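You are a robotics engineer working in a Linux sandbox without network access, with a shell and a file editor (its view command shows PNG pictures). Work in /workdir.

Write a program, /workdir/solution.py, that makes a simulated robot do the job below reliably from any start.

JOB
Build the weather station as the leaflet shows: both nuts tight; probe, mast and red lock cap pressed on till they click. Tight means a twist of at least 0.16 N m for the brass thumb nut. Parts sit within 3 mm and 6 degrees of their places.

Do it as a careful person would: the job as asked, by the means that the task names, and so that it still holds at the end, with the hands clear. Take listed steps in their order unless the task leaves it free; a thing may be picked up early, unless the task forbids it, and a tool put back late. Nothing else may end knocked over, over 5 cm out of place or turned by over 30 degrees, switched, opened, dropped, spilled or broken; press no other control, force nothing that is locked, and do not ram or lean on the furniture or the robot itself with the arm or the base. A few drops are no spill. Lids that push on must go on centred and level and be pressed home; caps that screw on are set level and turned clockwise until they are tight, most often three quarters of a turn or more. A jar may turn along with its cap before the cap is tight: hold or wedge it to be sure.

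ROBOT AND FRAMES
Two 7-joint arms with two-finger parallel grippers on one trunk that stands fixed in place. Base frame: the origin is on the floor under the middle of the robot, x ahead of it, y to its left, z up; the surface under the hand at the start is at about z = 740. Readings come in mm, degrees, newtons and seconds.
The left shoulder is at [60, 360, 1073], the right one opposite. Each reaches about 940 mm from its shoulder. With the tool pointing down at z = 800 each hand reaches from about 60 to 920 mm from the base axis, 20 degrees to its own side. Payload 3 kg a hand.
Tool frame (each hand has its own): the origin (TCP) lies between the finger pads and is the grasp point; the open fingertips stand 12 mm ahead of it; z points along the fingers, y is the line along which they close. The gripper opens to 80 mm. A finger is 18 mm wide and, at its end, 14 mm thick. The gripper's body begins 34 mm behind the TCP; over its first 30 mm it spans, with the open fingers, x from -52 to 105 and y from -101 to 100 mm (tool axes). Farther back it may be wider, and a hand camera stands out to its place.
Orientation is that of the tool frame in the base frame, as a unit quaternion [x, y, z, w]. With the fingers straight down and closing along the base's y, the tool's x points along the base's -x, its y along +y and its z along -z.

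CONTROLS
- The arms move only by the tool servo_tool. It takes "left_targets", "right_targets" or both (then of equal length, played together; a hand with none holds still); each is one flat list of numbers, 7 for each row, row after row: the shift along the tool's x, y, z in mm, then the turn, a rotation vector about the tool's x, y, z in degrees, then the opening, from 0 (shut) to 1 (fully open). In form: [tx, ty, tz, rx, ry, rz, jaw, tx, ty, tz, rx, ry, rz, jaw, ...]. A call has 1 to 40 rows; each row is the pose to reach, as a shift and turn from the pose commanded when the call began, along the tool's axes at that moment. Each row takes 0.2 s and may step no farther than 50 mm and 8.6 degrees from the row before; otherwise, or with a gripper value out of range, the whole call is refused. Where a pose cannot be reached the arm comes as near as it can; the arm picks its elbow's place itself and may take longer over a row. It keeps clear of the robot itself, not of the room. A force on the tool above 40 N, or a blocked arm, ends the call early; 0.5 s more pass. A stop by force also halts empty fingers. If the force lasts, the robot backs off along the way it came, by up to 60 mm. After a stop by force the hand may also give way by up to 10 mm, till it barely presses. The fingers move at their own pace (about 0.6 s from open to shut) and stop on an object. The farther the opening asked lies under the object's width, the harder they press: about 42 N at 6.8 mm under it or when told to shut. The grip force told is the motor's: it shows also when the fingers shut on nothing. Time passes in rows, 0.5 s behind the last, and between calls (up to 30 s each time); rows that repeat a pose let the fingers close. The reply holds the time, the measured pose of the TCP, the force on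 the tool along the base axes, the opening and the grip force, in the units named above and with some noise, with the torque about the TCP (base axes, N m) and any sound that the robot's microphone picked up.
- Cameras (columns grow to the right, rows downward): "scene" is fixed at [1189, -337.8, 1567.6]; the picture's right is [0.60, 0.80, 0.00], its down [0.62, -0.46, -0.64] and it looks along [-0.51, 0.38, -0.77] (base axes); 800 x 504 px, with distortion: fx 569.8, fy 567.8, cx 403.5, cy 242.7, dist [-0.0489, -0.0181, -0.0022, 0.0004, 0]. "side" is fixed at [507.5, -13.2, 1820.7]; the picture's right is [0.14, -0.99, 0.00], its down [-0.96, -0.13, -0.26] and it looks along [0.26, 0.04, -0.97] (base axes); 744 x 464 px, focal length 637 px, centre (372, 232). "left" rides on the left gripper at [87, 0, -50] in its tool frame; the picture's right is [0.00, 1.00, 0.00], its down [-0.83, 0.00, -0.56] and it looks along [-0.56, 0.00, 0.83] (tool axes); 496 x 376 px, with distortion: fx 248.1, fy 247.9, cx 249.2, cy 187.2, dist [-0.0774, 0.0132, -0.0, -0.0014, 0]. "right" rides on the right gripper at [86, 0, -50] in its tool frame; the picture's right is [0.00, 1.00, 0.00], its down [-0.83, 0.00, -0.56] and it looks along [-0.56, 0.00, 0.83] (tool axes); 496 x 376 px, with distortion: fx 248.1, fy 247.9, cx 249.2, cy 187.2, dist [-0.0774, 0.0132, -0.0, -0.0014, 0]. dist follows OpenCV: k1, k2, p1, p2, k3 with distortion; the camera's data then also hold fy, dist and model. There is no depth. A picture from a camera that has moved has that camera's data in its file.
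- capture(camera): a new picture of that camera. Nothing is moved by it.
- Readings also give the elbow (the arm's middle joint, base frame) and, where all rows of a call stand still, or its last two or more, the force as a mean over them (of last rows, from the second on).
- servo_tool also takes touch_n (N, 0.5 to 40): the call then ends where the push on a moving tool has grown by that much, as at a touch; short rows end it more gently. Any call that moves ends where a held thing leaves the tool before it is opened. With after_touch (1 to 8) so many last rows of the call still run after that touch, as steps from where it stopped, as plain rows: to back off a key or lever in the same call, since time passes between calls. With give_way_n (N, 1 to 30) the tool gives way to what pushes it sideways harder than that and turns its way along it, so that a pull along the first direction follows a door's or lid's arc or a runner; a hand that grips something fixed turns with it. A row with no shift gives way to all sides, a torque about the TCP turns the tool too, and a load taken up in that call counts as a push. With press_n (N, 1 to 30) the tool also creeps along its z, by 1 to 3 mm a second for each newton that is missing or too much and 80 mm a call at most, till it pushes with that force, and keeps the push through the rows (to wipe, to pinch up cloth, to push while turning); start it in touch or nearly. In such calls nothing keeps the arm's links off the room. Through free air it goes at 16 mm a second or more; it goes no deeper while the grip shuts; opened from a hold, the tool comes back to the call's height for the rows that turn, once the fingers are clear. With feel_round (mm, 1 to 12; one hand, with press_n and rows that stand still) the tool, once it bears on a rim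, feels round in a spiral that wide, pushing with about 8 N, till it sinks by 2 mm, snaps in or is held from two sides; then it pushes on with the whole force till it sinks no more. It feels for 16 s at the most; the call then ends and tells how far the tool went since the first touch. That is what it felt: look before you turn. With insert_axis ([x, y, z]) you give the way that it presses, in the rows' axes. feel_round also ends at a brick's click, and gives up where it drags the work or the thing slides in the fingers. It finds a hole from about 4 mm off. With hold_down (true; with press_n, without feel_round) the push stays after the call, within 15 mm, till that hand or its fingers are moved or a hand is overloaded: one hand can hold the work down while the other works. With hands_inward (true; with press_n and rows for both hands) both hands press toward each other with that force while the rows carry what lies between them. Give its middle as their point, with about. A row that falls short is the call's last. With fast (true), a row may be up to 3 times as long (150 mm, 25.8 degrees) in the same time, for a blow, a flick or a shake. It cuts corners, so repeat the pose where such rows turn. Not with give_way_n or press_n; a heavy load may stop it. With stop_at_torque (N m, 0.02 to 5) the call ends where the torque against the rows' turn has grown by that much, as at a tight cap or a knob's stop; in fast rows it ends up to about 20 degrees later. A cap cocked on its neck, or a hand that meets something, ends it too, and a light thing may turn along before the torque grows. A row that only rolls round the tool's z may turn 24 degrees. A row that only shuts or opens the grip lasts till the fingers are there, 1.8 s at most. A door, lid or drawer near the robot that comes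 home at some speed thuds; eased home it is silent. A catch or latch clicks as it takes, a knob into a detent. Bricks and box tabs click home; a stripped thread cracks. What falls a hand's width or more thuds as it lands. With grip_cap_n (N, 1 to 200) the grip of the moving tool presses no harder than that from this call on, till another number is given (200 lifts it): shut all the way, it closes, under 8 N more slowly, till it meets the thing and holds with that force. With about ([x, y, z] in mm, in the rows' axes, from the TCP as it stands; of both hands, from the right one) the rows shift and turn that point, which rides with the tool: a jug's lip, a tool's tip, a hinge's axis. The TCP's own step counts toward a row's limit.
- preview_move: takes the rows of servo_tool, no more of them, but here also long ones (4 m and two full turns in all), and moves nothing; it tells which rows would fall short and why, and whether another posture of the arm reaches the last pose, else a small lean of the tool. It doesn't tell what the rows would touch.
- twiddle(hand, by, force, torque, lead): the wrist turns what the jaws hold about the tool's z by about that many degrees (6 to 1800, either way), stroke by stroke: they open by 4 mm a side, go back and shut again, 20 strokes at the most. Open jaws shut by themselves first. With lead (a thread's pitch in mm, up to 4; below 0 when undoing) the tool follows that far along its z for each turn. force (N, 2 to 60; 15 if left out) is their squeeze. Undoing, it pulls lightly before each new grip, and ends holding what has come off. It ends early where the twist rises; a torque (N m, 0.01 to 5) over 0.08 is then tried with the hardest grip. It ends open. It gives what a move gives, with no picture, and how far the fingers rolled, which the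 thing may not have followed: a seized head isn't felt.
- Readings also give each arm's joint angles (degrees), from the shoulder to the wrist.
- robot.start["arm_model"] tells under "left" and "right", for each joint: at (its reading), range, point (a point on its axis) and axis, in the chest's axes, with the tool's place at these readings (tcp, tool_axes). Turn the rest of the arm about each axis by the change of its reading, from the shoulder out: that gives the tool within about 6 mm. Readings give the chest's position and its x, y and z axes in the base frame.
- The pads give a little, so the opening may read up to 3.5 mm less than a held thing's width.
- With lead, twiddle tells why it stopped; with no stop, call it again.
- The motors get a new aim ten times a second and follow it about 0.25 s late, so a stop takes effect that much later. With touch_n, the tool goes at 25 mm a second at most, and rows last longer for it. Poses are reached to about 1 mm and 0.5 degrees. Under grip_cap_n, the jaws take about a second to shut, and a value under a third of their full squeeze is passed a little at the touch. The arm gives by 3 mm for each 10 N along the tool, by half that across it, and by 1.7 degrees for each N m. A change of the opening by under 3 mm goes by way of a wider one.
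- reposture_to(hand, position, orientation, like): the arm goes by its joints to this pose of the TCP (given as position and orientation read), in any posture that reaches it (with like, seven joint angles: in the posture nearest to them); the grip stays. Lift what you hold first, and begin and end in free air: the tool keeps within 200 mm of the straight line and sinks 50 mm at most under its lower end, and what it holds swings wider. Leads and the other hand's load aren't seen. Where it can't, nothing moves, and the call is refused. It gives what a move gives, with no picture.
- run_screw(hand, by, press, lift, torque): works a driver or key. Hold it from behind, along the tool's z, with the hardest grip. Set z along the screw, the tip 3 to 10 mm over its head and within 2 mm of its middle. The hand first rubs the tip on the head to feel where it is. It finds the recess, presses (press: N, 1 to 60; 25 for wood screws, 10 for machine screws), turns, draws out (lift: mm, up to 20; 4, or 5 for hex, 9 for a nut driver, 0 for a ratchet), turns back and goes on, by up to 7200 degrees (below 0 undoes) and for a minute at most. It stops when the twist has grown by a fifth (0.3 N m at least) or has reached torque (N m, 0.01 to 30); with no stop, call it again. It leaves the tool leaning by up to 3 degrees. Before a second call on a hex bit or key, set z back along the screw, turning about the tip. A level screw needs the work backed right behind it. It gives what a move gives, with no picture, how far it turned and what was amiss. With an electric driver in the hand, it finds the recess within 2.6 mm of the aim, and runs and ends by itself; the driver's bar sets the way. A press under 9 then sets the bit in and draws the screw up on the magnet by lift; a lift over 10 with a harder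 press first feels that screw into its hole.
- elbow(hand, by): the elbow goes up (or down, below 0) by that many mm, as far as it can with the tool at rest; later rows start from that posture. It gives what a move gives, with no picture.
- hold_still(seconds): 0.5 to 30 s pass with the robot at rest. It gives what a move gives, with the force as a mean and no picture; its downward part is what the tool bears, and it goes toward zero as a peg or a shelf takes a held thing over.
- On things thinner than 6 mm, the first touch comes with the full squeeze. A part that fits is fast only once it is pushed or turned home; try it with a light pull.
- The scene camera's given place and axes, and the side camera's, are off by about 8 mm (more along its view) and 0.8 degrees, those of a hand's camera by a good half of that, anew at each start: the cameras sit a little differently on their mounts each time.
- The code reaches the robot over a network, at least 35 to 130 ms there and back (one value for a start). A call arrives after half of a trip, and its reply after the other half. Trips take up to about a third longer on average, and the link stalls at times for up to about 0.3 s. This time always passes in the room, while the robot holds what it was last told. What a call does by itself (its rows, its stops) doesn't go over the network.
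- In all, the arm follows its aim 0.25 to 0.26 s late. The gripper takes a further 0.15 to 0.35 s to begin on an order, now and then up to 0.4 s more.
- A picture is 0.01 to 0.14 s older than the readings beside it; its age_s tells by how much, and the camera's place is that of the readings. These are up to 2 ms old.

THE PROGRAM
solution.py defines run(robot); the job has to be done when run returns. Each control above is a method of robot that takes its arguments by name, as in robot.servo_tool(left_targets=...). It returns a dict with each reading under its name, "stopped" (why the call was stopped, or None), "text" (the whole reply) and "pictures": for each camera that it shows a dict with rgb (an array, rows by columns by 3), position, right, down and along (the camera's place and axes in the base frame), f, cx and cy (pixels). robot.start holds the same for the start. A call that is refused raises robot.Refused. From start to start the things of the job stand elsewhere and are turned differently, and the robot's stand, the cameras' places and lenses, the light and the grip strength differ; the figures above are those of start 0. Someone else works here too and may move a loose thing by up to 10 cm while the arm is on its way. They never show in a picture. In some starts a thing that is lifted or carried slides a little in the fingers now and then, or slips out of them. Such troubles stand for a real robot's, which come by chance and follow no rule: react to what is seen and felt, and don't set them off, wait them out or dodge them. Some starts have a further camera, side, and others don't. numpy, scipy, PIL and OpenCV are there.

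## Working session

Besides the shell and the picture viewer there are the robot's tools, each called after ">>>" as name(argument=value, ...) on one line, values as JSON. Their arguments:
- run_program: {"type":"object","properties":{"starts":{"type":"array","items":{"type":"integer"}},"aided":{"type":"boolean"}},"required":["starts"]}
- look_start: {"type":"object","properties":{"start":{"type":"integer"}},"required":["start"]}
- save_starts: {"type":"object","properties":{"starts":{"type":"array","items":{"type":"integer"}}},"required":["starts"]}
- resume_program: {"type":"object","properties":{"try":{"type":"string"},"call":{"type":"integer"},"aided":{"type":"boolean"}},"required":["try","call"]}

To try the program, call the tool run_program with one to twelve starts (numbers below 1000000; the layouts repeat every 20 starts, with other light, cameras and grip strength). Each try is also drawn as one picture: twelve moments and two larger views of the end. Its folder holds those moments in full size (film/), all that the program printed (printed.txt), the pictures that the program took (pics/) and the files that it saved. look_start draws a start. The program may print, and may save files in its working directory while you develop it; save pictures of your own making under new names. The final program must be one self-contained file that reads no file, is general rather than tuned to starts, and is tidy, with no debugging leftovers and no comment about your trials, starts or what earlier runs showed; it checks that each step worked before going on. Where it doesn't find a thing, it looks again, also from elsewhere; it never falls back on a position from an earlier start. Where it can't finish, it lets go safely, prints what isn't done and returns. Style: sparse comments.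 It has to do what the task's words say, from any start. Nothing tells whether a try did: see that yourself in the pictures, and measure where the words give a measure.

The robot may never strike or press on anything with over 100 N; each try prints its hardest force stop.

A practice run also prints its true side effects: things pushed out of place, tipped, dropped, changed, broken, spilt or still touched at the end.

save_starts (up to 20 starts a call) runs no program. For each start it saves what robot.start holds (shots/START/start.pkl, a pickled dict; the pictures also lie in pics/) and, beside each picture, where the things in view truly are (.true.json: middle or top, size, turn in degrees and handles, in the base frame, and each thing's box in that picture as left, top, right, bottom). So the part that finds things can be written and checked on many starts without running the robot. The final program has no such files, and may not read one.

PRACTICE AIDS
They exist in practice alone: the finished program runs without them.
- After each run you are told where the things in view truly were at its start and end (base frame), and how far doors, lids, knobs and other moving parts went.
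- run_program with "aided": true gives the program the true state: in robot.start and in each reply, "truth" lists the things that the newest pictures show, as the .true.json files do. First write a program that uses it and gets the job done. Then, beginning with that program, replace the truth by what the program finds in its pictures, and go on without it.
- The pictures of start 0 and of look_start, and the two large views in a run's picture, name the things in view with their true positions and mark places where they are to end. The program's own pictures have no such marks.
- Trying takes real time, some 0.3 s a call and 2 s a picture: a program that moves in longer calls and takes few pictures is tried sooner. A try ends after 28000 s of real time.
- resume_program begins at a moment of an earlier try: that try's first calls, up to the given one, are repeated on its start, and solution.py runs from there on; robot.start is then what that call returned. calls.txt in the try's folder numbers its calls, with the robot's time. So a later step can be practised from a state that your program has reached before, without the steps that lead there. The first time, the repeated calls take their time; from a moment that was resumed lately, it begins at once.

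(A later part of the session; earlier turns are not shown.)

```bash
cd /workdir; cat src/d_arm.py src/e_plan.py
```

```text
# ---------------------------------------------------------------- the arms

FLANGE, WRIST_OFFSET = 207.0, 88.0
OPEN_WIDE, OPEN_SLIGHTLY = 16, 7        # beyond the width of a part
ELBOW_ROOM = {'left': 460, 'right': 410}    # how far out the elbows may go, short of the walls


class Linkage:
    """An arm's joints. The servo turns them as little as it can for each step, which is foreseen here."""

    def __init__(self, start, side, tool):
        model, chest = start['arm_model'][side], frame(start['chest position'])
        chest[:3, :3] = np.transpose(start['chest axes'])
        self.side, self.tool = side, tool
        self.zero, self.ranges = np.array(model['at']), np.array(model['range'])
        self.points, self.axes = moved(chest, np.array(model['point'])), np.array(model['axis']) @ chest[:3, :3].T

    def chain(self, angles):
        """The tool's pose, its motion for a degree of each joint, and the joints' places."""
        turns = Rotation.from_rotvec(self.axes * (angles - self.zero)[:, None], degrees=True).as_matrix()
        pose, points, axes = np.eye(4), self.points.copy(), self.axes.copy()
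        for i, turn in enumerate(turns):
            points[i], axes[i] = moved(pose, points[i]), pose[:3, :3] @ axes[i]
            pose[:3, :3] = pose[:3, :3] @ turn
            pose[:3, 3] = points[i] - pose[:3, :3] @ self.points[i]
        tool = pose @ self.tool
        return tool, np.c_[np.radians(np.cross(axes, tool[:3, 3] - points)), axes].T, points

    def towards(self, angles, goal, swivel=0.0):
        """The angles after a short step to the goal, with the elbow swung aside by about swivel."""
        for swing in (swivel / 2, swivel / 2, 0, 0) if swivel else (0, 0):
            tool, rates, _ = self.chain(angles)
            left, sizes, right = np.linalg.svd(rates)
            miss = np.r_[(goal - tool)[:3, 3], turn_of(goal @ inv(tool))]
            step = (miss @ left * sizes / (sizes ** 2 + 0.03)) @ right[:6]
            angles = angles + limited(step, 25) + swing * right[6] * np.sign(right[6, 2] - right[6, 0])
        return angles

    def strain(self, angles):
        """Up to 1 is comfortable; at 2 the elbow is about to touch the wall, or a joint its stop."""
        shoulder, _, _, elbow, wrist, _, _ = self.chain(angles)[2]
        aside = abs((elbow - shoulder) @ unit(np.cross(UP, wrist - shoulder)))
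        slack = np.abs(self.ranges - self.ranges.mean(1, keepdims=True))[:, 0] - np.abs(angles - self.ranges.mean(1))
        return max(aside / 80, 2 - (ELBOW_ROOM[self.side] - abs(elbow[1])) / 35, 2 - slack.min() / 12)

    def strains(self, angles, poses):
        return [self.strain(posture) for posture in itertools.accumulate(poses, self.towards, initial=angles)]


class Arm:
    def __init__(self, robot, side):
        self.robot = robot
        self.side = side
        self.sign = 1 if side == 'left' else -1
        self.shoulder = np.array([60.0, 360.0 * self.sign, 1073.0])
        self.clicked = False
        self.rest = tool_pose((590, 340 * self.sign, 1020))
        self.load = None        # the part in the fingers
        self.hold = None        # its pose in the tool frame
        self.width = None       # the opening when it was gripped
        self.read(robot.start)
        self.aim = self.pose
        self.linkage = Linkage(robot.start, side, self.pose)
        self.jaw = min(self.opening, 80.0)
        self.camera = Camera(inv(self.pose) @ camera_pose(robot.start['pictures'][side]))

    def read(self, reply):
        self.pose = frame(reply[self.side + '_position'])
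        self.pose[:3, :3] = Rotation.from_quat(reply[self.side + '_orientation']).as_matrix()
        self.force = np.array(reply[self.side + '_ft_force'])
        self.moment = np.array(reply[self.side + '_moment'])
        self.opening = reply[self.side + '_opening']
        self.angles = np.array(reply[self.side + '_joint angles'])
        self.stopped = reply['stopped'] or ''
        heard = ' '.join(line for line in reply['text'].splitlines() if line.startswith('heard'))
        self.clicked |= 'snap' in heard or 'click' in heard
        self.reply = reply  # DEV
        if self.load:
            self.load.pose = self.pose @ self.hold

    def call(self, tool, **arguments):
        try:
            self.read(getattr(self.robot, tool)(**arguments))
        except self.robot.Refused as refusal:
            raise Trouble(f'a move of the {self.side} hand was refused: {refusal}') from None

    def check_load(self):
        if self.load and self.opening < self.width - max(3, self.width / 8):
            kind, self.load = self.load.kind, None
            raise Trouble(f'the {kind} slipped out of the fingers')

    def outward(self, tool):
        """The way from the wrist's centre to the fingers' axis."""
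        return unit(across(tool[:3, 3] - self.shoulder - 150 * UP, tool[:3, 2]))

    def wrist(self, tool):
        return tool[:3, 3] - FLANGE * tool[:3, 2] - WRIST_OFFSET * self.outward(tool)

    def stretch(self, tool):
        return norm(self.wrist(tool) - self.shoulder)

    def twist(self, tool):
        """The clockwise roll of the wrist from the middle of its range."""
        x, y = self.outward(tool) @ tool[:3, :2]
        return wrap(np.degrees(np.arctan2(y, -x)) - 45 * self.sign)

    def reaches(self, tool):
        """Whether the arm gets there in a sound posture; for one, the wrist hardly bends up from the forearm."""
        reach, fingers = self.wrist(tool) - self.shoulder, tool[:3, 2]
        ahead = unit(across(tool[:3, 3] - self.shoulder, UP)) @ fingers
        return (300 < norm(reach) < 718 and ahead < max(0.5, -1.35 * fingers[2]) and abs(self.twist(tool)) < 148
                and reach[1] * self.sign < ELBOW_ROOM[self.side] - 330)

    def manages(self, tool):
        """Whether the joints get there, with the elbow swung as need be; surer than reaches, but slow."""
        linkage = self.linkage
        angles = functools.reduce(linkage.towards, self.line(linkage.tool, tool, 60), linkage.zero)
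        return any(linkage.strain(posture) < 1.7 for way in (20, -20) for posture in itertools.accumulate(
            [way] * 3, lambda posture, swivel: linkage.towards(posture, tool, swivel), initial=angles))

    def drawn_in(self, tool):
        inward = unit(across(self.shoulder - tool[:3, 3], UP))
        return nudged(tool, inward * 1.1 * max(self.stretch(tool) - 714, 0))

    def line(self, start, goal, step=40.0):
        """Poses from start to goal that roll the wrist the way round that its range allows."""
        axis = np.cross(start[:3, 2], goal[:3, 2])
        swing = unit(axis) * np.degrees(np.arctan2(norm(axis), start[:3, 2] @ goal[:3, 2]))
        roll = self.twist(goal) - self.twist(start)
        roll += wrap(yaw_of(inv(nudged(start, turn=swing)) @ goal) - roll)
        shift = goal[:3, 3] - start[:3, 3]
        count = int(max(norm(shift) / step, np.hypot(roll, norm(swing)) / 7.5)) + 1
        return [nudged(start, shift * s, swing * s) @ at(yaw=roll * s) for s in np.arange(1, count + 1) / count]

    def waypoints(self, goal):
        """The poses that a long way leads through; between two slants the hand comes upright, or the wrist would wind itself up."""
        one, other = self.aim[:3, 2], goal[:3, 2]
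        if max(-one[2], -other[2]) > 0.92 or one @ other > 0.82:
            return [self.aim, goal]
        middle = tool_pose((self.aim[:3, 3] + goal[:3, 3]) / 2)
        return [self.aim, middle @ at(yaw=(self.twist(self.aim) + self.twist(goal)) / 2 - self.twist(middle)), goal]

    def follow(self, poses, jaw=None, **options):
        """Plays the poses as rows; False if the hand was stopped on the way, or fell short."""
        self.jaw = self.jaw if jaw is None else jaw
        while poses:
            rows = []
            for pose in poses[:40]:
                relative = inv(self.aim) @ pose
                if norm(turn_of(relative)) > 130:
                    break
                rows.append([*relative[:3, 3], *turn_of(relative), self.jaw / 80])
            played, poses = [self.aim] + poses[:len(rows)], poses[len(rows):]
            self.call('servo_tool', **{self.side + '_targets': np.ravel(rows).tolist()}, **options)
            log(self, 'servo', played[-1], len(rows), options)  # DEV
            self.aim = played[-1]
            short = 'press_n' not in options and apart(self.aim, self.pose) > 15
            if "on the row's line" in self.stopped:
                fine = [a @ frame(step[:3, 3] * s, turn_of(step) * s) for a, b in zip(played, played[1:])
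                        for step in [inv(a) @ b] for s in np.linspace(0, 1, int(3 * apart(a, b)) + 2)]
                self.aim = min(fine, key=lambda pose: apart(pose, self.pose))
            elif self.stopped or short or 'press_n' in options:
                self.aim = self.pose
            self.check_load()
            if self.stopped or short:
                return False
        return True

    def reposture(self, goal, like):
        self.call('reposture_to', hand=self.side, like=like.tolist(), position=goal[:3, 3].tolist(),
                  orientation=Rotation.from_matrix(goal[:3, :3]).as_quat().tolist())
        log(self, 'ease', goal, 0, {'like': like.round()})  # DEV
        self.aim = self.pose if self.stopped else goal
        self.check_load()

    def ease(self, poses):
        """Swings the elbow aside, with the hand at rest, if that lessens the strain on the way ahead."""
        postures = [self.linkage.towards(self.angles, self.aim, swivel) for swivel in (0, -22, -11, 11, 22)]
        strains = [max(self.linkage.strains(posture, poses)) for posture in postures]
        if min(strains) > strains[0] - 0.12:
            return False
        self.reposture(self.aim, postures[np.argmin(strains)])
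        return norm(self.angles - postures[0]) > 5 and not self.stopped

    def unwind(self):
        """Gets out of an awkward posture: straight up, and from there back to the one that the arm began in."""
        if self.linkage.strain(self.angles) > 1.5:
            self.move(self.drawn_in(at_height(self.aim, 1080)))
            self.reposture(tool_pose((580, 230 * self.sign, 1080)), self.linkage.zero)

    def cross(self, poses, jaw):
        """Follows a long way in stages, easing the posture in between; False if it does not get through."""
        while poses:
            now, *strains = self.linkage.strains(self.angles, poses)
            if max(strains[:4]) > 1 and self.ease(poses[:4]):
                continue
            allowed = np.clip(max(strains[:4]), 1.15, max(2, now + 0.05))
            count = next((i for i, strain in enumerate(strains) if strain > allowed), len(poses))
            if not count: say('STRAIN', now, np.round(strains, 1), self.angles)  # DEV
            if not count or not self.follow(poses[:count], jaw):
                return False
            poses = poses[count:]
        return True

    def resync(self):
        """Calls that yield to forces move the commanded pose; in free air it lies close to the measured one."""
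        error = inv(self.pose) @ self.aim
        self.aim = self.pose @ frame(limited(error[:3, 3], 1.2), limited(turn_of(error), 0.6))

    def move(self, goal, jaw=None, step=40.0, pause=0, **options):
        return self.follow(self.line(self.aim, goal, step) + [goal] * pause, jaw, **options)

    def shift(self, offset, **options):
        return self.move(nudged(self.aim, offset), **options)

    def approach(self, goal, **options):
        """Moves to a goal nearby, allowing for the error that the servo shows here."""
        self.resync()
        return self.move(nudged(goal, 0.6 * (self.aim - self.pose)[:3, 3]), pause=1, **options)

    def trim(self, goal, within, axes=(1, 1, 1)):
        for _ in range(3):
            miss = (goal[:3, 3] - self.pose[:3, 3]) * axes
            if norm(miss) < within:
                break
            self.shift(miss * 0.8, pause=1)

    def settle(self, goal):
        self.approach(goal, step=15)
        self.trim(goal, 0.6, (1, 1, 0))

    def grip(self, jaw):
        self.follow([self.aim] * 3, jaw)

    def let_go(self):
        self.load = None
        self.grip(min(self.opening + OPEN_SLIGHTLY + 1, 80))

    def resting(self):
        return apart(self.aim, self.rest) < 20

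    def feel_in(self, force):
        down = (self.aim[:3, :3].T @ -UP).tolist()
        self.follow([self.aim] * 5, press_n=force, insert_axis=down, feel_round=3)

    def push(self, force):
        if self.shift(-(4 + force / 3) * UP, step=1.5, touch_n=force):
            self.move(self.pose)

    def roll(self, angle, step=24.0, **options):
        """Turns clockwise about the fingers' axis."""
        count = int(abs(angle) / (step - 0.1)) + 1
        return self.follow([self.aim @ at(yaw=angle * (i + 1) / count) for i in range(count)], **options)

    def look(self):
        for _ in range(3):
            reply = self.robot.capture(camera=self.side)
            picture = reply['pictures'][self.side]
            view = View(picture, self.camera, self.pose, self.opening)
            keep(self, view, apart(view.given, camera_pose(picture)), reply)  # DEV
            if apart(view.given, camera_pose(picture)) < 2.5:
                break
            self.call('hold_still', seconds=0.5)
        return view


# ---------------------------------------------------------------- room to move

SIDE = 545.0    # the hands stay within this of the robot's middle, clear of the walls
PAD = 7.0       # the point of the pads that grips lies this far ahead of the TCP
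Grip = collections.namedtuple('Grip', 'pose width')

# The pose is the tool's in the part's frame; the fingers open by spare, and may shut by slack, beyond the width.
Grasp = collections.namedtuple('Grasp', 'arm pose width spare slack', defaults=(OPEN_WIDE, 4))

# The part is taken, passed on at the meeting pose if there is one, and let go this high over its place.
Plan = collections.namedtuple('Plan', 'take meeting put place release')

# A part is fitted by its first grip; the others serve to pass it from hand to hand.
LOUVRE_GRIPS = [Grip(at(x, 0, 6 if x else 8), 58) for x in (0, -27, 27)]
GRIPS = {
    'plate': LOUVRE_GRIPS,
    'roof': LOUVRE_GRIPS,
    'nut': [Grip(at(z=8), 22.5), Grip(at(z=7), 22.5)],
    'probe': [Grip(at(z=33.5), 15), Grip(at(z=6), 15)],
    'mast': [Grip(at(z=33), 17.6), Grip(at(z=6), 17.6)],
    'bearing': [Grip(at(z=4.5), 22)],
    'hub': [Grip(at(z=8), 51.5)],
    'cup': [Grip(at(z=8.5), 12), Grip(frame((46.5, -1.5, 7), (90, 0, 0)), 35.3)],
    'cap': [Grip(at(z=19), 15), Grip(at(z=3), 15)],
}
LEANS = range(-174, 181, 6)
STAND_OFF = 70.0


def way_out(tool):
    """Upwards, as far as the fingers on both sides allow."""
    return unit(across(UP, tool[:3, 1]))


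class Room:
    """What the hands must keep clear of: the things, the ground, and the leaflet sloping up behind the kit."""

    def __init__(self, things, board=at(z=-1000), back=np.inf):
        self.cloud = np.vstack([np.zeros((0, 3))] + [thing.cloud() for thing in things])
< truncated lines 307-393 >
.../ 2 - norm(points - part.position, axis=1) / 15
    worth -= np.maximum(norm((points - grasp.arm.shoulder)[:, :2], axis=1) - 720, 0) / 3
    worth[space < 5] = -np.inf
    lying = nudged(part.pose, -np.r_[part.middle[:2], part.cloud()[:, 2].min()])
    while worth.max() > -np.inf:
        point = points[worth.argmax()]
        worth[norm(points - point, axis=1) < 40] = -np.inf
        for yaw in yaws:
            tool = at(*point, yaw) @ lying @ grasp.pose
            if (can_work(grasp.arm, tool, 0.5) and grasp.arm.stretch(tool) < 700
                    and room.allows_lifting(grasp.arm, nudged(tool, 3 * UP), grasp.width + grasp.spare, 5)
                    and grasp.arm.manages(tool)):
                yield at(*point, yaw) @ lying


class Planner:
    """Finds the easiest way to take a part to one of the places; the first is preferred.

    Before and after are the rooms with and without the part; whim varies the choice after a failure.
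    """

    def __init__(self, arms, part, places, before, after, whim=0):
        self.arms, self.part, self.places, self.before, self.after = arms, part, places, before, after
        self.grips = GRIPS[part.kind]
        self.yaws = (0, 180) if part.kind in (*LOUVRES, 'cup') else range(-180, 180, 15)
        chance = np.random.default_rng(whim)
        self.luck = functools.cache(lambda *key: chance.uniform(0, 3 * whim))
        self.grasp = functools.cache(self.grasp)
        self.can_take = functools.cache(self.can_take)
        self.release_height = functools.cache(self.release_height)

    def plan(self):
        margins = (4,) if self.part.kind == 'plate' else (8, 3)
        for method, margin in itertools.product((self.direct, self.handover), margins):
            plan = method(margin)
            if plan:
                return plan
        return None

    def grasp(self, grip, yaw, lean, shift=(0, 0, 0)):
        return self.grips[grip].pose @ tool_pose((0, 0, 0), yaw, lean) @ at(z=-PAD) @ frame(shift)

    def headings(self, arm, pose, grip, lean, steepness):
        """The (cost, yaw) with which the arm gets at the part at that pose."""
        tools = ((yaw, pose @ self.grasp(grip, yaw, lean)) for yaw in self.yaws)
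        return [(effort(arm, tool) + 40 * abs(tool[2, 1]) + self.luck(arm, grip, yaw, lean), yaw)
                for yaw, tool in tools if can_work(arm, tool, steepness)]

    def picks(self, arm, grip, lean):
        return [(cost + 2 * lift, yaw, shift) for cost, yaw in self.headings(arm, self.part.pose, grip, lean, 0.62)
                for lift, shift in lifts(self.part.pose @ self.grasp(grip, yaw, lean))]

    def can_take(self, arm, grip, yaw, lean, shift, margin):
        tool = self.part.pose @ self.grasp(grip, yaw, lean, shift)
        width = self.grips[grip].width
        return (self.after.for_fingers(tool, width) >= 1.5 and self.before.for_fingers(tool, width + 3) >= 0
                and self.before.allows_lifting(arm, tool, width + OPEN_WIDE, max(margin, 5), out=way_out(tool))
                and arm.manages(tool))

    def release_height(self, arm, place, yaw, lean, shift, margin):
        """How far over its place the part has to be let go; only plates may slide down the rest of the way."""
        tool = self.places[place] @ self.grasp(0, yaw, lean, shift)
        for height in range(0, 70, 3) if self.part.kind == 'plate' else (0,):
            if self.after.allows_lifting(arm, nudged(tool, height * UP), self.grips[0].width + OPEN_SLIGHTLY, margin):
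                return height if arm.manages(nudged(tool, height * UP)) else None
        return None

    def direct(self, margin):
        options = []
        for arm, lean in itertools.product(self.arms, LEANS):
            picks = self.picks(arm, 0, lean)
            for place, pose in enumerate(self.places if picks else ()):
                options += [(a + b + 8 * (lean < 0) + 30 * place, arm.side, arm, lean, shift, yaw, place, put_yaw)
                            for b, put_yaw in self.headings(arm, pose, 0, lean, -0.15) for a, yaw, shift in picks
                            if (yaw - put_yaw) % PERIOD.get(self.part.kind, 15) == 0]
        for cost, _, arm, lean, shift, yaw, place, put_yaw in sorted(options):
            if self.can_take(arm, 0, yaw, lean, shift, margin):
                release = self.release_height(arm, place, put_yaw, lean, shift, margin)
                if release is not None:
                    grasp = Grasp(arm, self.grasp(0, yaw, lean, shift), self.grips[0].width)
                    say('direct', arm.side, 'lean', lean, 'lift', norm(shift), 'yaw', yaw, put_yaw, 'release', release, 'cost', cost)  # DEV
                    return Plan(grasp, None, grasp, self.places[place] @ at(yaw=put_yaw - yaw), release)
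        return None

    def takes(self, arm, margin):
        """The easiest (cost, grasp) for picking the part up by one of its other grips."""
        options = sorted((cost, grip, yaw, lean, shift) for grip in range(1, len(self.grips)) for lean in LEANS[1::2]
                         for cost, yaw, shift in self.picks(arm, grip, lean))
        chosen = {}
        for cost, grip, yaw, lean, shift in options:
            if len(chosen) < 16 and (grip, yaw // 60, lean) not in chosen and self.can_take(arm, grip, yaw, lean, shift, margin):
                chosen[grip, yaw // 60, lean] = cost, Grasp(arm, self.grasp(grip, yaw, lean, shift), self.grips[grip].width)
        return chosen.values()

    def puts(self, arm, margin):
        """The (cost, grasp, place, release) for fitting the part, the best for each grasp."""
        period = PERIOD.get(self.part.kind, 15)
        for lean, yaw in itertools.product(LEANS, (yaw for yaw in self.yaws if yaw % 90 == 0)):
            options = sorted((cost + 2 * lift, place, put_yaw, shift) for place, pose in enumerate(self.places)
                             for cost, put_yaw in self.headings(arm, pose, 0, lean, 0.5) if (yaw - put_yaw) % period == 0
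                             for lift, shift in lifts(self.grasp(0, yaw, lean)))
            for cost, place, put_yaw, shift in options:
                release = self.release_height(arm, place, put_yaw, lean, shift, margin)
                if release is not None:
                    grasp = Grasp(arm, self.grasp(0, yaw, lean, shift), self.grips[0].width)
                    yield cost + release / 4, grasp, self.places[place] @ at(yaw=put_yaw - yaw), release
                    break

    def hands_gap(self, take, put):
        if Room([Part(self.part.kind, at())]).for_fingers(put.pose, put.width + 3) < 0:
            return 0.0
        giver = Room(hand_parts(take.pose, take.width + OPEN_WIDE))
        return min(3 * giver.for_fingers(put.pose, put.width + OPEN_WIDE), PALM.gap(giver.near(put.pose, 260)))

    def handover(self, margin):
        turns = np.array([frame(turn=turn) for turn in Rotation.random(5000, random_state=0).as_rotvec(degrees=True)])

        @functools.cache
        def efforts(arm, pose):
            """Only fingers pointing down or towards the other hand will do; pointing ahead, the forearm may swing."""
            tools = at(670, 0, 880) @ turns @ np.reshape(pose, (4, 4))
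            x, y, z = tools[:, :3, 2].T
            costs = np.full(len(turns), np.inf)
            for i in np.flatnonzero((z < 0.1) & (y * arm.sign < 0.1) & (np.abs(x) < 0.25)):
                if arm.reaches(tools[i]) and abs(arm.twist(tools[i])) < 120:
                    costs[i] = effort(arm, tools[i]) + ((180 - tilt_of(tools[i])) / 20) ** 2
            return costs

        options = []
        for giver, taker in (self.arms, self.arms[::-1]):
            takes = self.takes(giver, margin)
            for (b, put, place, release), (a, take) in itertools.product(self.puts(taker, margin) if takes else (), takes):
                gap = self.hands_gap(take, put)
                if gap > 10:
                    costs = efforts(giver, tuple(take.pose.flat)) + efforts(taker, tuple(put.pose.flat))
                    options += [(a + b + costs[i] - gap, Plan(take, turns[i], put, place, release))
                                for i in np.argsort(costs)[:4] if np.isfinite(costs[i])]
        for cost, plan in sorted(options, key=lambda item: item[0])[:40]:
            meeting = self.meeting(plan)
            if meeting is not None:
                say('handover', plan.take.arm.side, 'cost', cost, 'gap', self.hands_gap(plan.take, plan.put), 'at', meeting[:3, 3], (meeting @ plan.take.pose)[:3, 2], (meeting @ plan.put.pose)[:3, 2])  # DEV
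                return plan._replace(meeting=meeting)
        return None

    def meeting(self, plan):
        """The lowest place over the mat where both hands have room for the part, turned as planned."""
        for take, put in ((plan.take, plan.put), (plan.put, plan.take)):
            other = Room(hand_parts(plan.meeting @ take.pose, take.width + OPEN_WIDE))
            for up in range(0, 200, 25):
                tool = nudged(plan.meeting @ put.pose @ at(z=-STAND_OFF), up * UP)
                if min(other.for_fingers(tool, put.width + OPEN_WIDE), PALM.gap(other.near(tool, 260))) < 15:
                    return None
        for height, ahead, aside in itertools.product(range(90, 300, 30), (-60, -95), (-170, 170, -240, 240, -90, 90, 0)):
            pose = nudged(plan.meeting, moved(self.after.board, np.array([aside, ahead, height])))
            tools = [(grasp.arm, pose @ grasp.pose @ at(z=-back))
                     for grasp in (plan.take, plan.put) for back in (0, STAND_OFF)]
            if (all(arm.reaches(tool) and arm.stretch(tool) < 690 for arm, tool in tools)
                    and self.after.for_part(self.part, pose) > 20
                    and all(self.after.allows_lifting(arm, tool, 80, 20, 20) for arm, tool in tools)
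                    and all(arm.manages(tool) for arm, tool in tools)):
                return pose
        return None

    def any_grasps(self):
        """Yields grasps across whatever of the part the fingers can get round, the best first."""
        large, slender, cloud = self.part.kind in LOUVRES, self.part.kind in CLICKING, self.part.cloud()
        centres = moved(self.part.pose, box((0, -20, 20, -36, 36), (0,), (6,)) if large else self.part.shape.middles[:3])
        options = []
        for (i, centre), yaw, lean, bank in itertools.product(enumerate(centres), range(0, 360, 10),
                                                              range(-45, 46, 9), (0, -12, 12)):
            tool = tool_pose(centre, yaw, lean) @ frame(turn=(bank, 0, 0)) @ at(z=-PAD)
            lengthwise = slender * abs(tool[:3, 1] @ self.part.pose[:3, 2])
            cost = abs(bank) + (15 if slender else 3) * i + 40 * lengthwise
            options += [(cost + effort(arm, tool) + self.luck(arm, yaw), arm, tool)
                        for arm in self.arms if lengthwise < 0.6 and can_work(arm, tool, 0.62)]
        options.sort(key=lambda item: item[0])
        has_room = functools.cache(lambda i: self.after.for_palm(options[i][1], nudged(options[i][2], 4 * UP)) > -4)
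        for spare, askew in ((OPEN_WIDE, False), (OPEN_WIDE, True), (OPEN_SLIGHTLY + 1, False)):
            for i, (_, arm, aim) in enumerate(options):
                points = moved(inv(aim), cloud)
                if not (pinched(points, askew) and has_room(i)):
                    continue
                for offset, (_, shift) in itertools.product((0, -4, 4, -8, 8), lifts(aim)[::2]):
                    shift = np.add(shift, (offset, 0, 0))
                    middle, width = pinched(points - shift, askew) or (0, 0)
                    tool = aim @ frame(shift + [0, middle, 0])
                    if (width and arm.reaches(tool) and self.after.for_fingers(tool, width) >= 0.5
                            and self.after.allows_lifting(arm, tool, width + spare, 5, 0.5) and arm.manages(tool)):
                        yield Grasp(arm, inv(self.part.pose) @ tool, width, spare, width - 4 if askew else max(4, width / 3))
                        break

    def aside(self, room, later):
        """A plan that only takes the part to a free spot of the room, turned so that it can be fitted in the later one."""
        onward = Planner(self.arms, self.part, self.places, later, later)
        for grasp in itertools.islice(self.any_grasps(), 2):
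            spots = list(itertools.islice(free_spots(self.part, grasp, room, (0, 60, -60, 120, -120, 180)), 10))
            for spot in spots:
                onward.part = Part(self.part.kind, tidy_pose(Part(self.part.kind, spot)))
                onward.can_take.cache_clear()
                if onward.plan():
                    say('aside', grasp.arm.side, grasp.width, spot[:3, 3])  # DEV
                    return Plan(grasp, None, None, spot, 0)
            if spots:
                say('aside', 'blind', grasp.arm.side, grasp.width, spots[0][:3, 3])  # DEV
                return Plan(grasp, None, None, spots[0], 0)
        return None


def station_grasp(arms, built, room, shift):
    """The easiest grasp, in the foot's frame, for carrying the station by shift: by a rod, or by the clamped stack."""
    foot = built[0]
    levels = [part.position[2] - foot.position[2] for part in built if part.kind in LOUVRES]
    if any(part.kind == 'nut' for part in built):
        grips = [(Grip(at(x, 0, level + 5), 58), yaw) for level in levels for x in (0, -20, 20, -32, 32) for yaw in (0, 180)]
    else:
        height = np.clip(max(levels, default=0) + 25, ROD_TOP - 29, ROD_TOP - 4)
        grips = [(Grip(at(x, 0, height), 6), yaw) for x in RODS for yaw in (90, -90)]
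    options = []
    for arm, (grip, yaw), lean in itertools.product(arms, grips, range(-66, 67, 6)):
        pose = grip.pose @ tool_pose((0, 0, 0), yaw, lean) @ at(z=-PAD)
        tools = [foot.pose @ pose, nudged(foot.pose @ pose, shift)]
        if all(can_work(arm, tool, 0.4) and arm.reaches(tool @ at(z=-55)) for tool in tools):
            cost = sum(effort(arm, tool) for tool in tools) + abs(grip.pose[0, 3]) - grip.pose[2, 3] / 4
            options.append((cost, tools, Grasp(arm, pose, grip.width, 20)))
    station = Room(built)
    for _, (here, there), grasp in sorted(options, key=lambda item: item[0]):
        if all(space.allows_lifting(grasp.arm, tool, grasp.width + OPEN_WIDE, 4, out=-tool[:3, 2]) and grasp.arm.manages(tool)
               for space, tool in ((station, here), (room, here), (room, there))):
            return grasp
    return None


def can_slide(foot, room, shift):
    """Whether the foot stays on the mat, and comes no closer to anything, if it goes straight by shift."""
    poses = [nudged(foot.pose, shift * s) for s in np.linspace(0, 1, int(norm(shift) / 10) + 2)]
    gaps = [foot.shape.gap(room.near(pose, 160)) for pose in poses]
    return min(gaps) > min(gaps[0] - 1, 7) and ground(room.board, moved(poses[-1], foot.shape.cloud)).min() == room.board[2, 3]
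```

```bash
cd /workdir; sed -n 35,135p src/e_plan.py
```

```text
class Room:
    """What the hands must keep clear of: the things, the ground, and the leaflet sloping up behind the kit."""

    def __init__(self, things, board=at(z=-1000), back=np.inf):
        self.cloud = np.vstack([np.zeros((0, 3))] + [thing.cloud() for thing in things])
        self.board = board
        self.back = back

    def near(self, pose, radius):
        return moved(inv(pose), self.cloud[((self.cloud - pose[:3, 3]) ** 2).sum(1) < radius ** 2])

    def over_ground(self, points):
        return points[:, 2] - ground(self.board, points)

    def for_fingers(self, tool, jaw):
        local = self.near(tool, 95)
        local[:, 1] = np.abs(local[:, 1]) - jaw / 2
        lowest = min(self.over_ground(moved(pose, FINGER.cloud)).min() for pose in finger_poses(tool, jaw))
        return min(FINGER.gap(local), lowest)

    def for_palm(self, arm, tool):
        x, y, z = moved(tool, PALM.cloud[::3]).T
        height, wrist = z - self.board[2, 3], arm.wrist(tool)
        leaflet = np.maximum(self.back + 0.62 * height - x, np.abs(y - self.board[1, 3]) - 235)
        least = min(height.min(), wrist[2] - self.board[2, 3] - 70, SIDE - np.abs(y).max(), leaflet.min())
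        if least < -2:
            return least
        return min(least, PALM.gap(self.near(tool, 260)), norm(self.near(at(*wrist), 110), axis=1).min(initial=110) - 70)

    def for_part(self, part, pose):
        return min(part.shape.gap(self.near(pose, part.shape.radius * 2 + 30)),
                   self.over_ground(moved(pose, part.shape.cloud)).min())

    def allows(self, arm, tool, jaw, margin, finger_margin=1.5):
        return self.for_fingers(tool, jaw) >= finger_margin and self.for_palm(arm, tool) >= margin

    def allows_lifting(self, arm, tool, jaw, margin, finger_margin=1.5, out=UP):
        return all(self.allows(arm, nudged(tool, out * min(up, 45) + UP * max(up - 45, 0)), jaw, margin, finger_margin)
                   for up in (0, 12, 28, 50, 80, 115, 150))

    def allows_passing(self, arm, tool, jaw):
        if arm.load and self.for_part(arm.load, tool @ arm.hold) < 12:
            return False
        return self.allows(arm, tool, jaw, 14, 12)


def effort(arm, tool):
    aside = tool[:3, 2] @ unit(np.cross(UP, tool[:3, 3] - arm.shoulder))
    return ((max(arm.stretch(tool) - 690, 0) / 5) ** 2 + abs(arm.twist(tool) + 30 * arm.sign) / 15
            + (180 - tilt_of(tool)) / 4 + 10 * abs(aside))


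def can_work(arm, tool, steepness):
    """Whether the arm can come down on the pose, its fingers sloping down that much and closing about level."""
    return (-tool[2, 2] > steepness and abs(tool[2, 1]) < 0.45
            and arm.reaches(tool) and arm.reaches(nudged(tool, 50 * UP)))


def lifts(tool):
    """Shifts of the tool, upwards but along its own axes, after which the pads still hold what they would have."""
    x, _, z = way_out(tool) @ tool[:3, :3]
    return [(lift, (round(x * lift, 1), 0, round(z * lift, 1))) for lift in (0, 1.5, 3, 4.5, 6) if z * lift > -4.7]


def pinched(points, askew):
    """The middle and width by which the pads get hold of the points, given in the tool's frame, or None.

    Askew, they touch at opposite corners, and turn the part in line as they shut.
    """
    x, y, z = points.T
    held = (np.abs(x) < 9) & (z > -6) & (z < 12)
    if held.sum() < 15:
        return None
    low, high = y[held].min(), y[held].max()
    for beyond in ((np.abs(x - 10.5) < 1.5) & (np.abs(z - 3) < 9), (np.abs(x + 10.5) < 1.5) & (np.abs(z - 3) < 9),
                   (np.abs(x) < 9) & (np.abs(z - 13.5) < 1.5)):
        if y[beyond].min(initial=0) < low - 0.6 and y[beyond].max(initial=0) > high + 0.6:
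            return None     # it would be squeezed out
    one, other = x[held & (y < low + 1)], x[held & (y > high - 1)]
    skew = max(one.min() - other.max(), other.min() - one.max())
    if 4.5 < high - low < (40 if askew else 64) and (skew > 0.25 * (high - low)) == askew:
        return (low + high) / 2, high - low
    return None


def free_spots(part, grasp, room, yaws=(0,)):
    """Yields poses, the roomiest first, to put the held part down in, lying as it does now."""
    points = moved(room.board, box(range(-400, 401, 25), range(-110, 111, 22), (0,)))
    tall = room.cloud[room.cloud[:, 2] > room.board[2, 3] + 40]
    space, headroom = (cKDTree(cloud[:, :2]).query(points[:, :2])[0] for cloud in (room.cloud, tall))
    space -= part.shape.radius
    worth = np.minimum(space, 40) + np.minimum(headroom, 150) / 2 - norm(points - part.position, axis=1) / 15
    worth -= np.maximum(norm((points - grasp.arm.shoulder)[:, :2], axis=1) - 720, 0) / 3
    worth[space < 5] = -np.inf
    lying = nudged(part.pose, -np.r_[part.middle[:2], part.cloud()[:, 2].min()])
    while worth.max() > -np.inf:
        point = points[worth.argmax()]
        worth[norm(points - point, axis=1) < 40] = -np.inf
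        for yaw in yaws:
```

```bash
cd /workdir; cat src/f_job.py src/z_dev.py build.py
```

```text
# ---------------------------------------------------------------- knowing where things are

def balance(rotor):
    """Poses the hub and its cups as they hang: the hub has play, and tips towards the cups until all three are in."""
    hub = rotor[0]
    pull = sum(unit(across(part.position - hub.position, UP)) for part in rotor)
    change = nudged(levelled(hub.pose), turn=4.7 * np.cross(UP, pull)) @ inv(hub.pose)
    for part in rotor:
        part.pose = change @ part.pose


class Bench:
    """The arms, what is known of the parts, and the looking that keeps it up to date."""

    def __init__(self, robot):
        self.left, self.right = self.arms = [Arm(robot, side) for side in ('left', 'right')]
        self.board = at(0, 40, 745)
        self.back = 900.0
        self.loose = []         # parts still to be fitted
        self.holders = []
        self.built = []         # the foot, then what is on it
        self.berth = None       # where the station belongs while it stands aside

    @property
    def mat(self):
        return self.board[2, 3]

    def things(self, without=()):
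        return [thing for thing in self.built + self.loose + self.holders if thing not in without]

    def room(self, without=(), extra=()):
        return Room(self.things(without) + list(extra), self.board, self.back)

    def last(self, kind):
        return [part for part in self.built if part.kind == kind][-1]

    def travel(self, arm, goal, jaw=None):
        """Crosses to the goal, rising only as far as the things on the way ask for, and comes down on it."""
        room = self.room([arm.load], [piece for other in self.arms if other is not arm and not other.resting()
                                      for piece in hand_parts(other.pose, other.opening)])
        arm.resync()
        legs = [arm.line(*ends, 15) for ends in itertools.pairwise(arm.waypoints(goal))]
        way = sum(legs, [arm.aim])
        heights = [arm.aim[2, 3] if arm.load else max(arm.aim[2, 3], goal[2, 3])]
        for pose in way:
            heights.append(heights[-1])
            while heights[-1] < 1040 and not room.allows_passing(arm, at_height(pose, heights[-1]),
                                                                 max(arm.opening, jaw or 0)):
                heights[-1] += 12
        heights = (heights + heights[-1:] * 2)[3:]      # rise a little before it is needed
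        corners = [at_height(pose, heights[i]) for i, pose in enumerate(way)
                   if i in (0, len(legs[0]), len(way) - 1) or heights[i - 1] != heights[i + 1]]
        step = 30 if arm.load else 45
        arrived = True
        if jaw and jaw > arm.jaw and not room.allows_passing(arm, arm.aim, jaw):
            arrived = arm.move(corners[0])
        poses = [arm.aim]
        for corner in corners + [goal]:
            if apart(corner, poses[-1]) > 0.01:
                leg = arm.line(poses[-1], corner, step)
                poses += [poses[-1], *leg, corner] if abs(corner[2, 3] - poses[-1][2, 3]) > 20 else leg
        if not (arrived and arm.cross([arm.drawn_in(pose) for pose in poses[1:]] + [goal] * 2, jaw)):
            arm.unwind()
            raise Trouble(f'the {arm.side} hand was stopped on its way')

    def make_way_for(self, arm):
        for other in self.arms:
            if other is not arm and not other.resting():
                self.travel(other, other.rest)

    def view_of(self, arm, target, yaw=0, lean=0, distance=165):
        """Takes a picture of the point, from as near the given heading, lean and distance as can be done."""
        room = self.room([arm.load])
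        for farther, more in sorted(itertools.product(range(0, 200, 20), (0, 10, 20, 30)), key=lambda x: x[0] + 8 * x[1]):
            pose = tool_pose(target, yaw, lean + more)
            pose = pose @ frame(-arm.camera.mount[:3, 3] - (distance + farther) * arm.camera.mount[:3, 2])
            if (arm.reaches(pose) and arm.stretch(pose) < 705 and room.allows_lifting(arm, pose, 80, 20, 20)
                    and room.allows_passing(arm, pose, 80)):
                self.make_way_for(arm)
                self.travel(arm, pose, None if arm.load else 80)
                return arm.look()
        return None

    def views_of(self, target, distance, arm=None):
        """Pictures of the point from up to three sides."""
        arm = arm or (self.left if target[1] > 0 else self.right)
        views = [self.view_of(arm, target, yaw * arm.sign, lean, distance) for yaw, lean in ((-95, -8), (-20, -8), (60, 0))]
        return [view for view in views if view]

    def gather(self, views, known, strictness):
        """Adds to known whatever else of the kit the views show."""
        for kind, count in COUNT.items():
            missing = count - sum(part.kind == kind for part in known)
            if missing:
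                things = known + [holder_of(part) for part in known if part.kind in HOLDERS]
                rest = frame((0, 0, self.mat + HOLDER_HEIGHT.get(kind, 0)), (0, 2 * (kind == 'cup'), 0))
                found = find(views, kind, rest, (760, 50), (150, 520), things, missing)
                known += [part for score, part in found[:missing] if score > SURE[kind] * strictness]
                say('gather', kind, [(round(s, 2), p.position.round(1)) for s, p in found])  # DEV

    def survey_side(self, arm, places, rise):
        """Finds the parts on the arm's side and calibrates its camera on them; returns views and (likeness, part)."""
        self.make_way_for(arm)
        views, parts = [], []
        for x, y in itertools.product((690, 640, 740), places):
            self.travel(arm, tool_pose((x, y * arm.sign, 950)), 80)
            views.insert(0, arm.look())
            self.gather(views[:1], parts, 1.15)
            own = [part for part in parts if part.position[1] * arm.sign > 100]
            if len(views) > 1 and len(own) > 2:
                break
        else:
            raise Trouble(f'the kit is not in view of the {arm.side} hand')
        self.loose = self.loose + parts
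        self.back = max(part.cloud()[:, 0].max() for part in self.loose) + 56
        middle = np.r_[np.mean([part.position[:2] for part in own], 0) * [0.99, 0.85], self.mat + 12]
        for yaw, lean in ((45, 0), (-20, 22), (-85, 0)):
            views.append(self.view_of(arm, middle, yaw * arm.sign, lean, 170))
        views = [view for view in views if view]
        self.board = nudged(self.board, calibrate(arm.camera, views, parts, rise) * UP)
        say('calibrated', arm.side, arm.camera.fix, self.mat)  # DEV
        for part in parts:
            hunt(views, [part], lattice(8), parts)
            fit(views, [Body([part], FLAT * 3)], parts)
        say('  refined', [(p.kind, round(likeness(views, [p], parts) or 0, 2)) for p in parts])  # DEV
        return views, [(likeness(views, [part], parts) or 0, part) for part in parts]

    def survey(self):
        self.loose = []
        left_views, left_parts = self.survey_side(self.left, (110, 300), 8)
        right_views, right_parts = self.survey_side(self.right, (60, 250), 0)
        views = (left_views + right_views)[::-1]
        known = self.loose = []
        for score, part in sorted(left_parts + right_parts, key=lambda item: -item[0]):
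            if (score > SURE[part.kind] and not overlaps(part, known)
                    and sum(other.kind == part.kind for other in known) < COUNT[part.kind]):
                known.append(part)
        self.gather(views, known, 1)
        for x, y in itertools.product((720, 830), (-130, 100, -320, 330)):
            if len(known) < sum(COUNT.values()):
                self.gather(self.views_of((x, y, self.mat + 12), 200), known, 1)
        for kind, count in COUNT.items():
            if sum(part.kind == kind for part in known) < count:
                raise Trouble(f'could not find every {kind}')
        self.built = [part for part in known if part.kind == 'foot']
        self.loose = [part for part in known if part.kind != 'foot']
        self.back = max(part.cloud()[:, 0].max() for part in known) + 60
        foot = self.built[0]
        foot.pose = foot.pose @ at(yaw=180 * (wrap(yaw_of(foot.pose)) > 0))
        board = Part('board', foot.pose @ at(0, -35), BOARD)
        hunt(views, [board], lattice(24, 2), known, (-2, -1, 0, 1, 2))
        fit(views, [Body([board], FLAT * 2)], known)
        self.board = board.pose
        for part in self.loose:
            if part.kind not in PERIOD:
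                part.pose = at(*part.position, yaw_of(self.board))
        self.holders = [holder_of(part) for part in known if part.kind in HOLDERS]
        say('board', (inv(foot.pose) @ board.pose)[:3, 3], yaw_of(inv(foot.pose) @ board.pose), likeness(views, [board], known))  # DEV
        say('survey', [(p.kind, p.position.round(1), round(yaw_of(p.pose), 1)) for p in known])  # DEV

    def track(self, views, parts, span=6, yaws=(-4, -2, 0, 2, 4), steady=False):
        """Refits parts that should be about where they were; False, and no change, if they are not."""
        before = [part.pose for part in parts]
        things = self.things(parts)
        turns = parts[0].kind in PERIOD or tilt_of(parts[0].pose) > 5
        trials = []
        for search in (False, True):
            if search:
                hunt(views, parts, lattice(span), things, yaws if turns else (0,))
            fit(views, [Body(parts, FLAT * 2 if turns and (search or not steady) else SLIDE * 2)], things)
            trials.append((likeness(views, parts, things) or 0, [part.pose for part in parts]))
            for part, pose in zip(parts, before):
                part.pose = pose
        score, poses = trials[1] if trials[1][0] > trials[0][0] + (0.08 if steady else 0.03) else trials[0]
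        say('track', parts[0].kind, len(parts), [round(t[0], 2) for t in trials], poses[0][:3, 3] - before[0][:3, 3], round(wrap(yaw_of(poses[0] @ inv(before[0]))), 2))  # DEV
        if score < SURE[parts[0].kind]:
            return False
        for part, pose in zip(parts, poses):
            part.pose = pose
        return True

    def track_station(self, views, steady=False, added=()):
        parts = self.built + [part for part in added if part not in self.built]
        if likeness(views, parts, self.things()) is None:
            return True
        rotor = [part for part in parts if part.kind in ROTOR]
        if rotor:
            balance(rotor)
        found = self.track(views, parts, steady=steady)
        span = 180 if len(rotor) > 1 else 60
        if rotor and self.track(views, rotor, 0, range(-span, span, 4), steady=True):
            fit(views, [Body(rotor, FREE * [0.5, 0.5, 0.5, 0.4 * len(rotor), 0.4 * len(rotor), 1.5])], self.things())
            say('rotor', round(likeness(views, rotor, self.things()) or 0, 2), rotor[0].position, rotor[0].pose[:3, 2] * 57.3, round(yaw_of(rotor[0].pose) - yaw_of(parts[0].pose), 1))  # DEV
        return found

    def station_top(self):
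        return np.r_[self.built[0].position[:2], max(part.position[2] for part in self.built) + 12]

    def find_station(self, arm):
        views = self.views_of(self.station_top(), 220, arm)
        things, before = self.things(self.built), [part.pose for part in self.built]
        rough = [view.without([*things, Part('board', self.board, BOARD_RIM)]).blurred() for view in views]
        trials = []
        for span, turn in ((21, 12), (120, 88)):
            hunt(rough, self.built, lattice(span, 3), things, range(-turn, turn + 1, 4))
            self.track(views, self.built, 3)
            trials.append((likeness(views, self.built, things) or 0, [part.pose for part in self.built]))
            for part, pose in zip(self.built, before):
                part.pose = pose
        score, poses = max(trials, key=lambda trial: trial[0])
        if score < SURE['foot']:
            raise Trouble('the station is not to be seen')
        for part, pose in zip(self.built, poses):
            part.pose = pose

    def search(self, part, guess, seats, entry, enough):
        """Looks for a part that has gone astray: about where it was last known, then all over the mat.

        It ends early at a sighting whose likeness is enough.
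        """
        kind, last = part.kind, np.r_[part.middle[:2], self.mat]
        self.loose = [other for other in self.loose if other is not part]
        sweep = moved(self.board, box(range(-440, 441, 220), (-90, 90), (0,)))
        middles = sorted([last, self.station_top(), *sweep],
                         key=lambda point: norm((point - last)[:2]) - 90 * (point[2] > self.mat + 1))
        best = 0.22, None
        for middle in middles:
            on_station = middle[2] > self.mat + 1
            views = self.views_of(middle, 180 if on_station else 220)
            if not self.track_station(views) and on_station:
                self.find_station(self.left)
            for other in self.loose:
                if views and norm((other.position - middle)[:2]) < 140:
                    self.track(views, [other], 12, range(-15, 16, 3), steady=True)
            things = self.things()
            shelves = [np.r_[middle[:2], top.position[2] + 13] for top in self.built
                       if on_station and (top is self.built[-1] or top.kind in ('foot', 'roof', 'hub'))]
            score, found = find_fallen(views, kind, middle[:2], 150, self.board, things, [guess], shelves)
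            say('search', kind, middle, round(score, 2), found and found.middle)  # DEV
            if on_station:
                threaded = find_threaded(views, kind, seats(), entry, self.board, things)
                say('threaded', round(threaded[0], 2), threaded[1].position, tilt_of(threaded[1].pose))  # DEV
                if threaded[0] > max(score, SURE[kind] + 0.05):
                    best = threaded
                    break
            if score > 0.17:
                self.loose.append(found)
                views += self.views_of(found.middle, 150)
                self.loose.pop()
                score, found = find_fallen(views, kind, found.middle[:2], 24, self.board, things, [found.pose])
                say('close', kind, round(score, 2), found and found.middle, found and found.pose[:3, 2])  # DEV
                best = max(best, (score, found), key=lambda item: item[0])
                if score > enough:
                    break
        if not best[1]:
            raise Stuck(f'a {kind} is lost')
        part.pose = best[1].pose
        self.loose.append(part)


# DEVBLOCK
np.set_printoptions(precision=2, suppress=True, linewidth=250)
LOG = []
def out(*a):
    if not BUILDER or not hasattr(BUILDER[0].left.robot, 'capture'): return print(*a)
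    if not LOG: LOG.append(open('log.txt', 'w'))
    print(*a, file=LOG[0], flush=True)
def say(*a): out(*[(f'{x:.2f}' if isinstance(x, float) else str(x)).replace('np.float64', '').replace('array', '') for x in a])
def log(arm, tag, goal, n, options):
    r = arm.reply
    extra = [l for l in r['text'].split('\n') if not l.startswith(('left_', 'right_', 'chest', 'time_s', 'left joints', 'right joints'))]
    extra = [e.split(';')[0].replace('the force on the tool changed by as much as was asked', 'TOUCH').replace('stopped in row ', '#').replace('it sank and bears again, or is held from two sides', 'SANK').replace('the %s tool went since the first touch' % arm.side, 'went').replace(' (%s hand)' % arm.side, '') if tag != 'twiddle' else e for e in extra]
    extra = [e for e in extra if not e.startswith("stops so far")]
    extra = [e for e in extra if not e.startswith(('held still', 'the force is'))]
    o = ' '.join(f'{k[:5]}={v}' for k, v in options.items() if k != 'insert_axis')
    f1 = lambda v: '[' + ' '.join(f'{x:.1f}' for x in v) + ']'
    out(f"  {r['time_s']:.1f} {arm.side[0]} {n} {o} {f1(arm.pose[:3, 3])} e{f1(arm.pose[:3, 3] - goal[:3, 3])} r{norm(turn_of(inv(goal) @ arm.pose)):.1f} F{f1(arm.force)} Mz{arm.moment[2]:.2f} op{arm.opening} el{r[arm.side + '_elbow'][1]:.0f}", 'q' + ','.join(f'{x:.0f}' for x in r.get(arm.side + '_joint angles', [])), *extra)
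KEPT = []
def keep(arm, view, drift, reply):
    KEPT.append(1)
    say('  pic', len(KEPT), arm.side, 'drift', drift)
    if BUILDER:
        import pickle
        b = BUILDER[0]
        pickle.dump(dict(truth=reply.get('truth'), side=arm.side, fix=arm.camera.fix, mount=arm.camera.mount, grey=arm.camera.grey, opening=arm.opening, mat=b.mat, board=b.board, back=b.back, given=view.given, built=[(p.kind, p.pose) for p in b.built], loose=[(p.kind, p.pose) for p in b.loose], holders=[([k for k in HOLDERS if HOLDERS[k] is p.shape][0], p.pose) for p in b.holders if p.kind == 'holder'], load=arm.load and (arm.load.kind, arm.hold)), open(f'state{len(KEPT):03d}.pkl', 'wb'))
BUILDER = []
_init = Builder.__init__
def _init2(self, robot):
    _init(self, robot); BUILDER.append(self)
Builder.__init__ = _init2
import glob,sys,re
final=len(sys.argv)>1 and sys.argv[1]=='final'
s=''
for f in sorted(glob.glob('/workdir/src/*.py')):
    if final and 'z_dev' in f: continue
    s+=open(f).read()
if final: s=''.join(l for l in s.splitlines(True) if not l.rstrip().endswith('# DEV')).rstrip()+'\n'
compile(s,'solution.py','exec')
open('/workdir/solution.py','w').write(s); print(len(s.splitlines()),'lines')
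```

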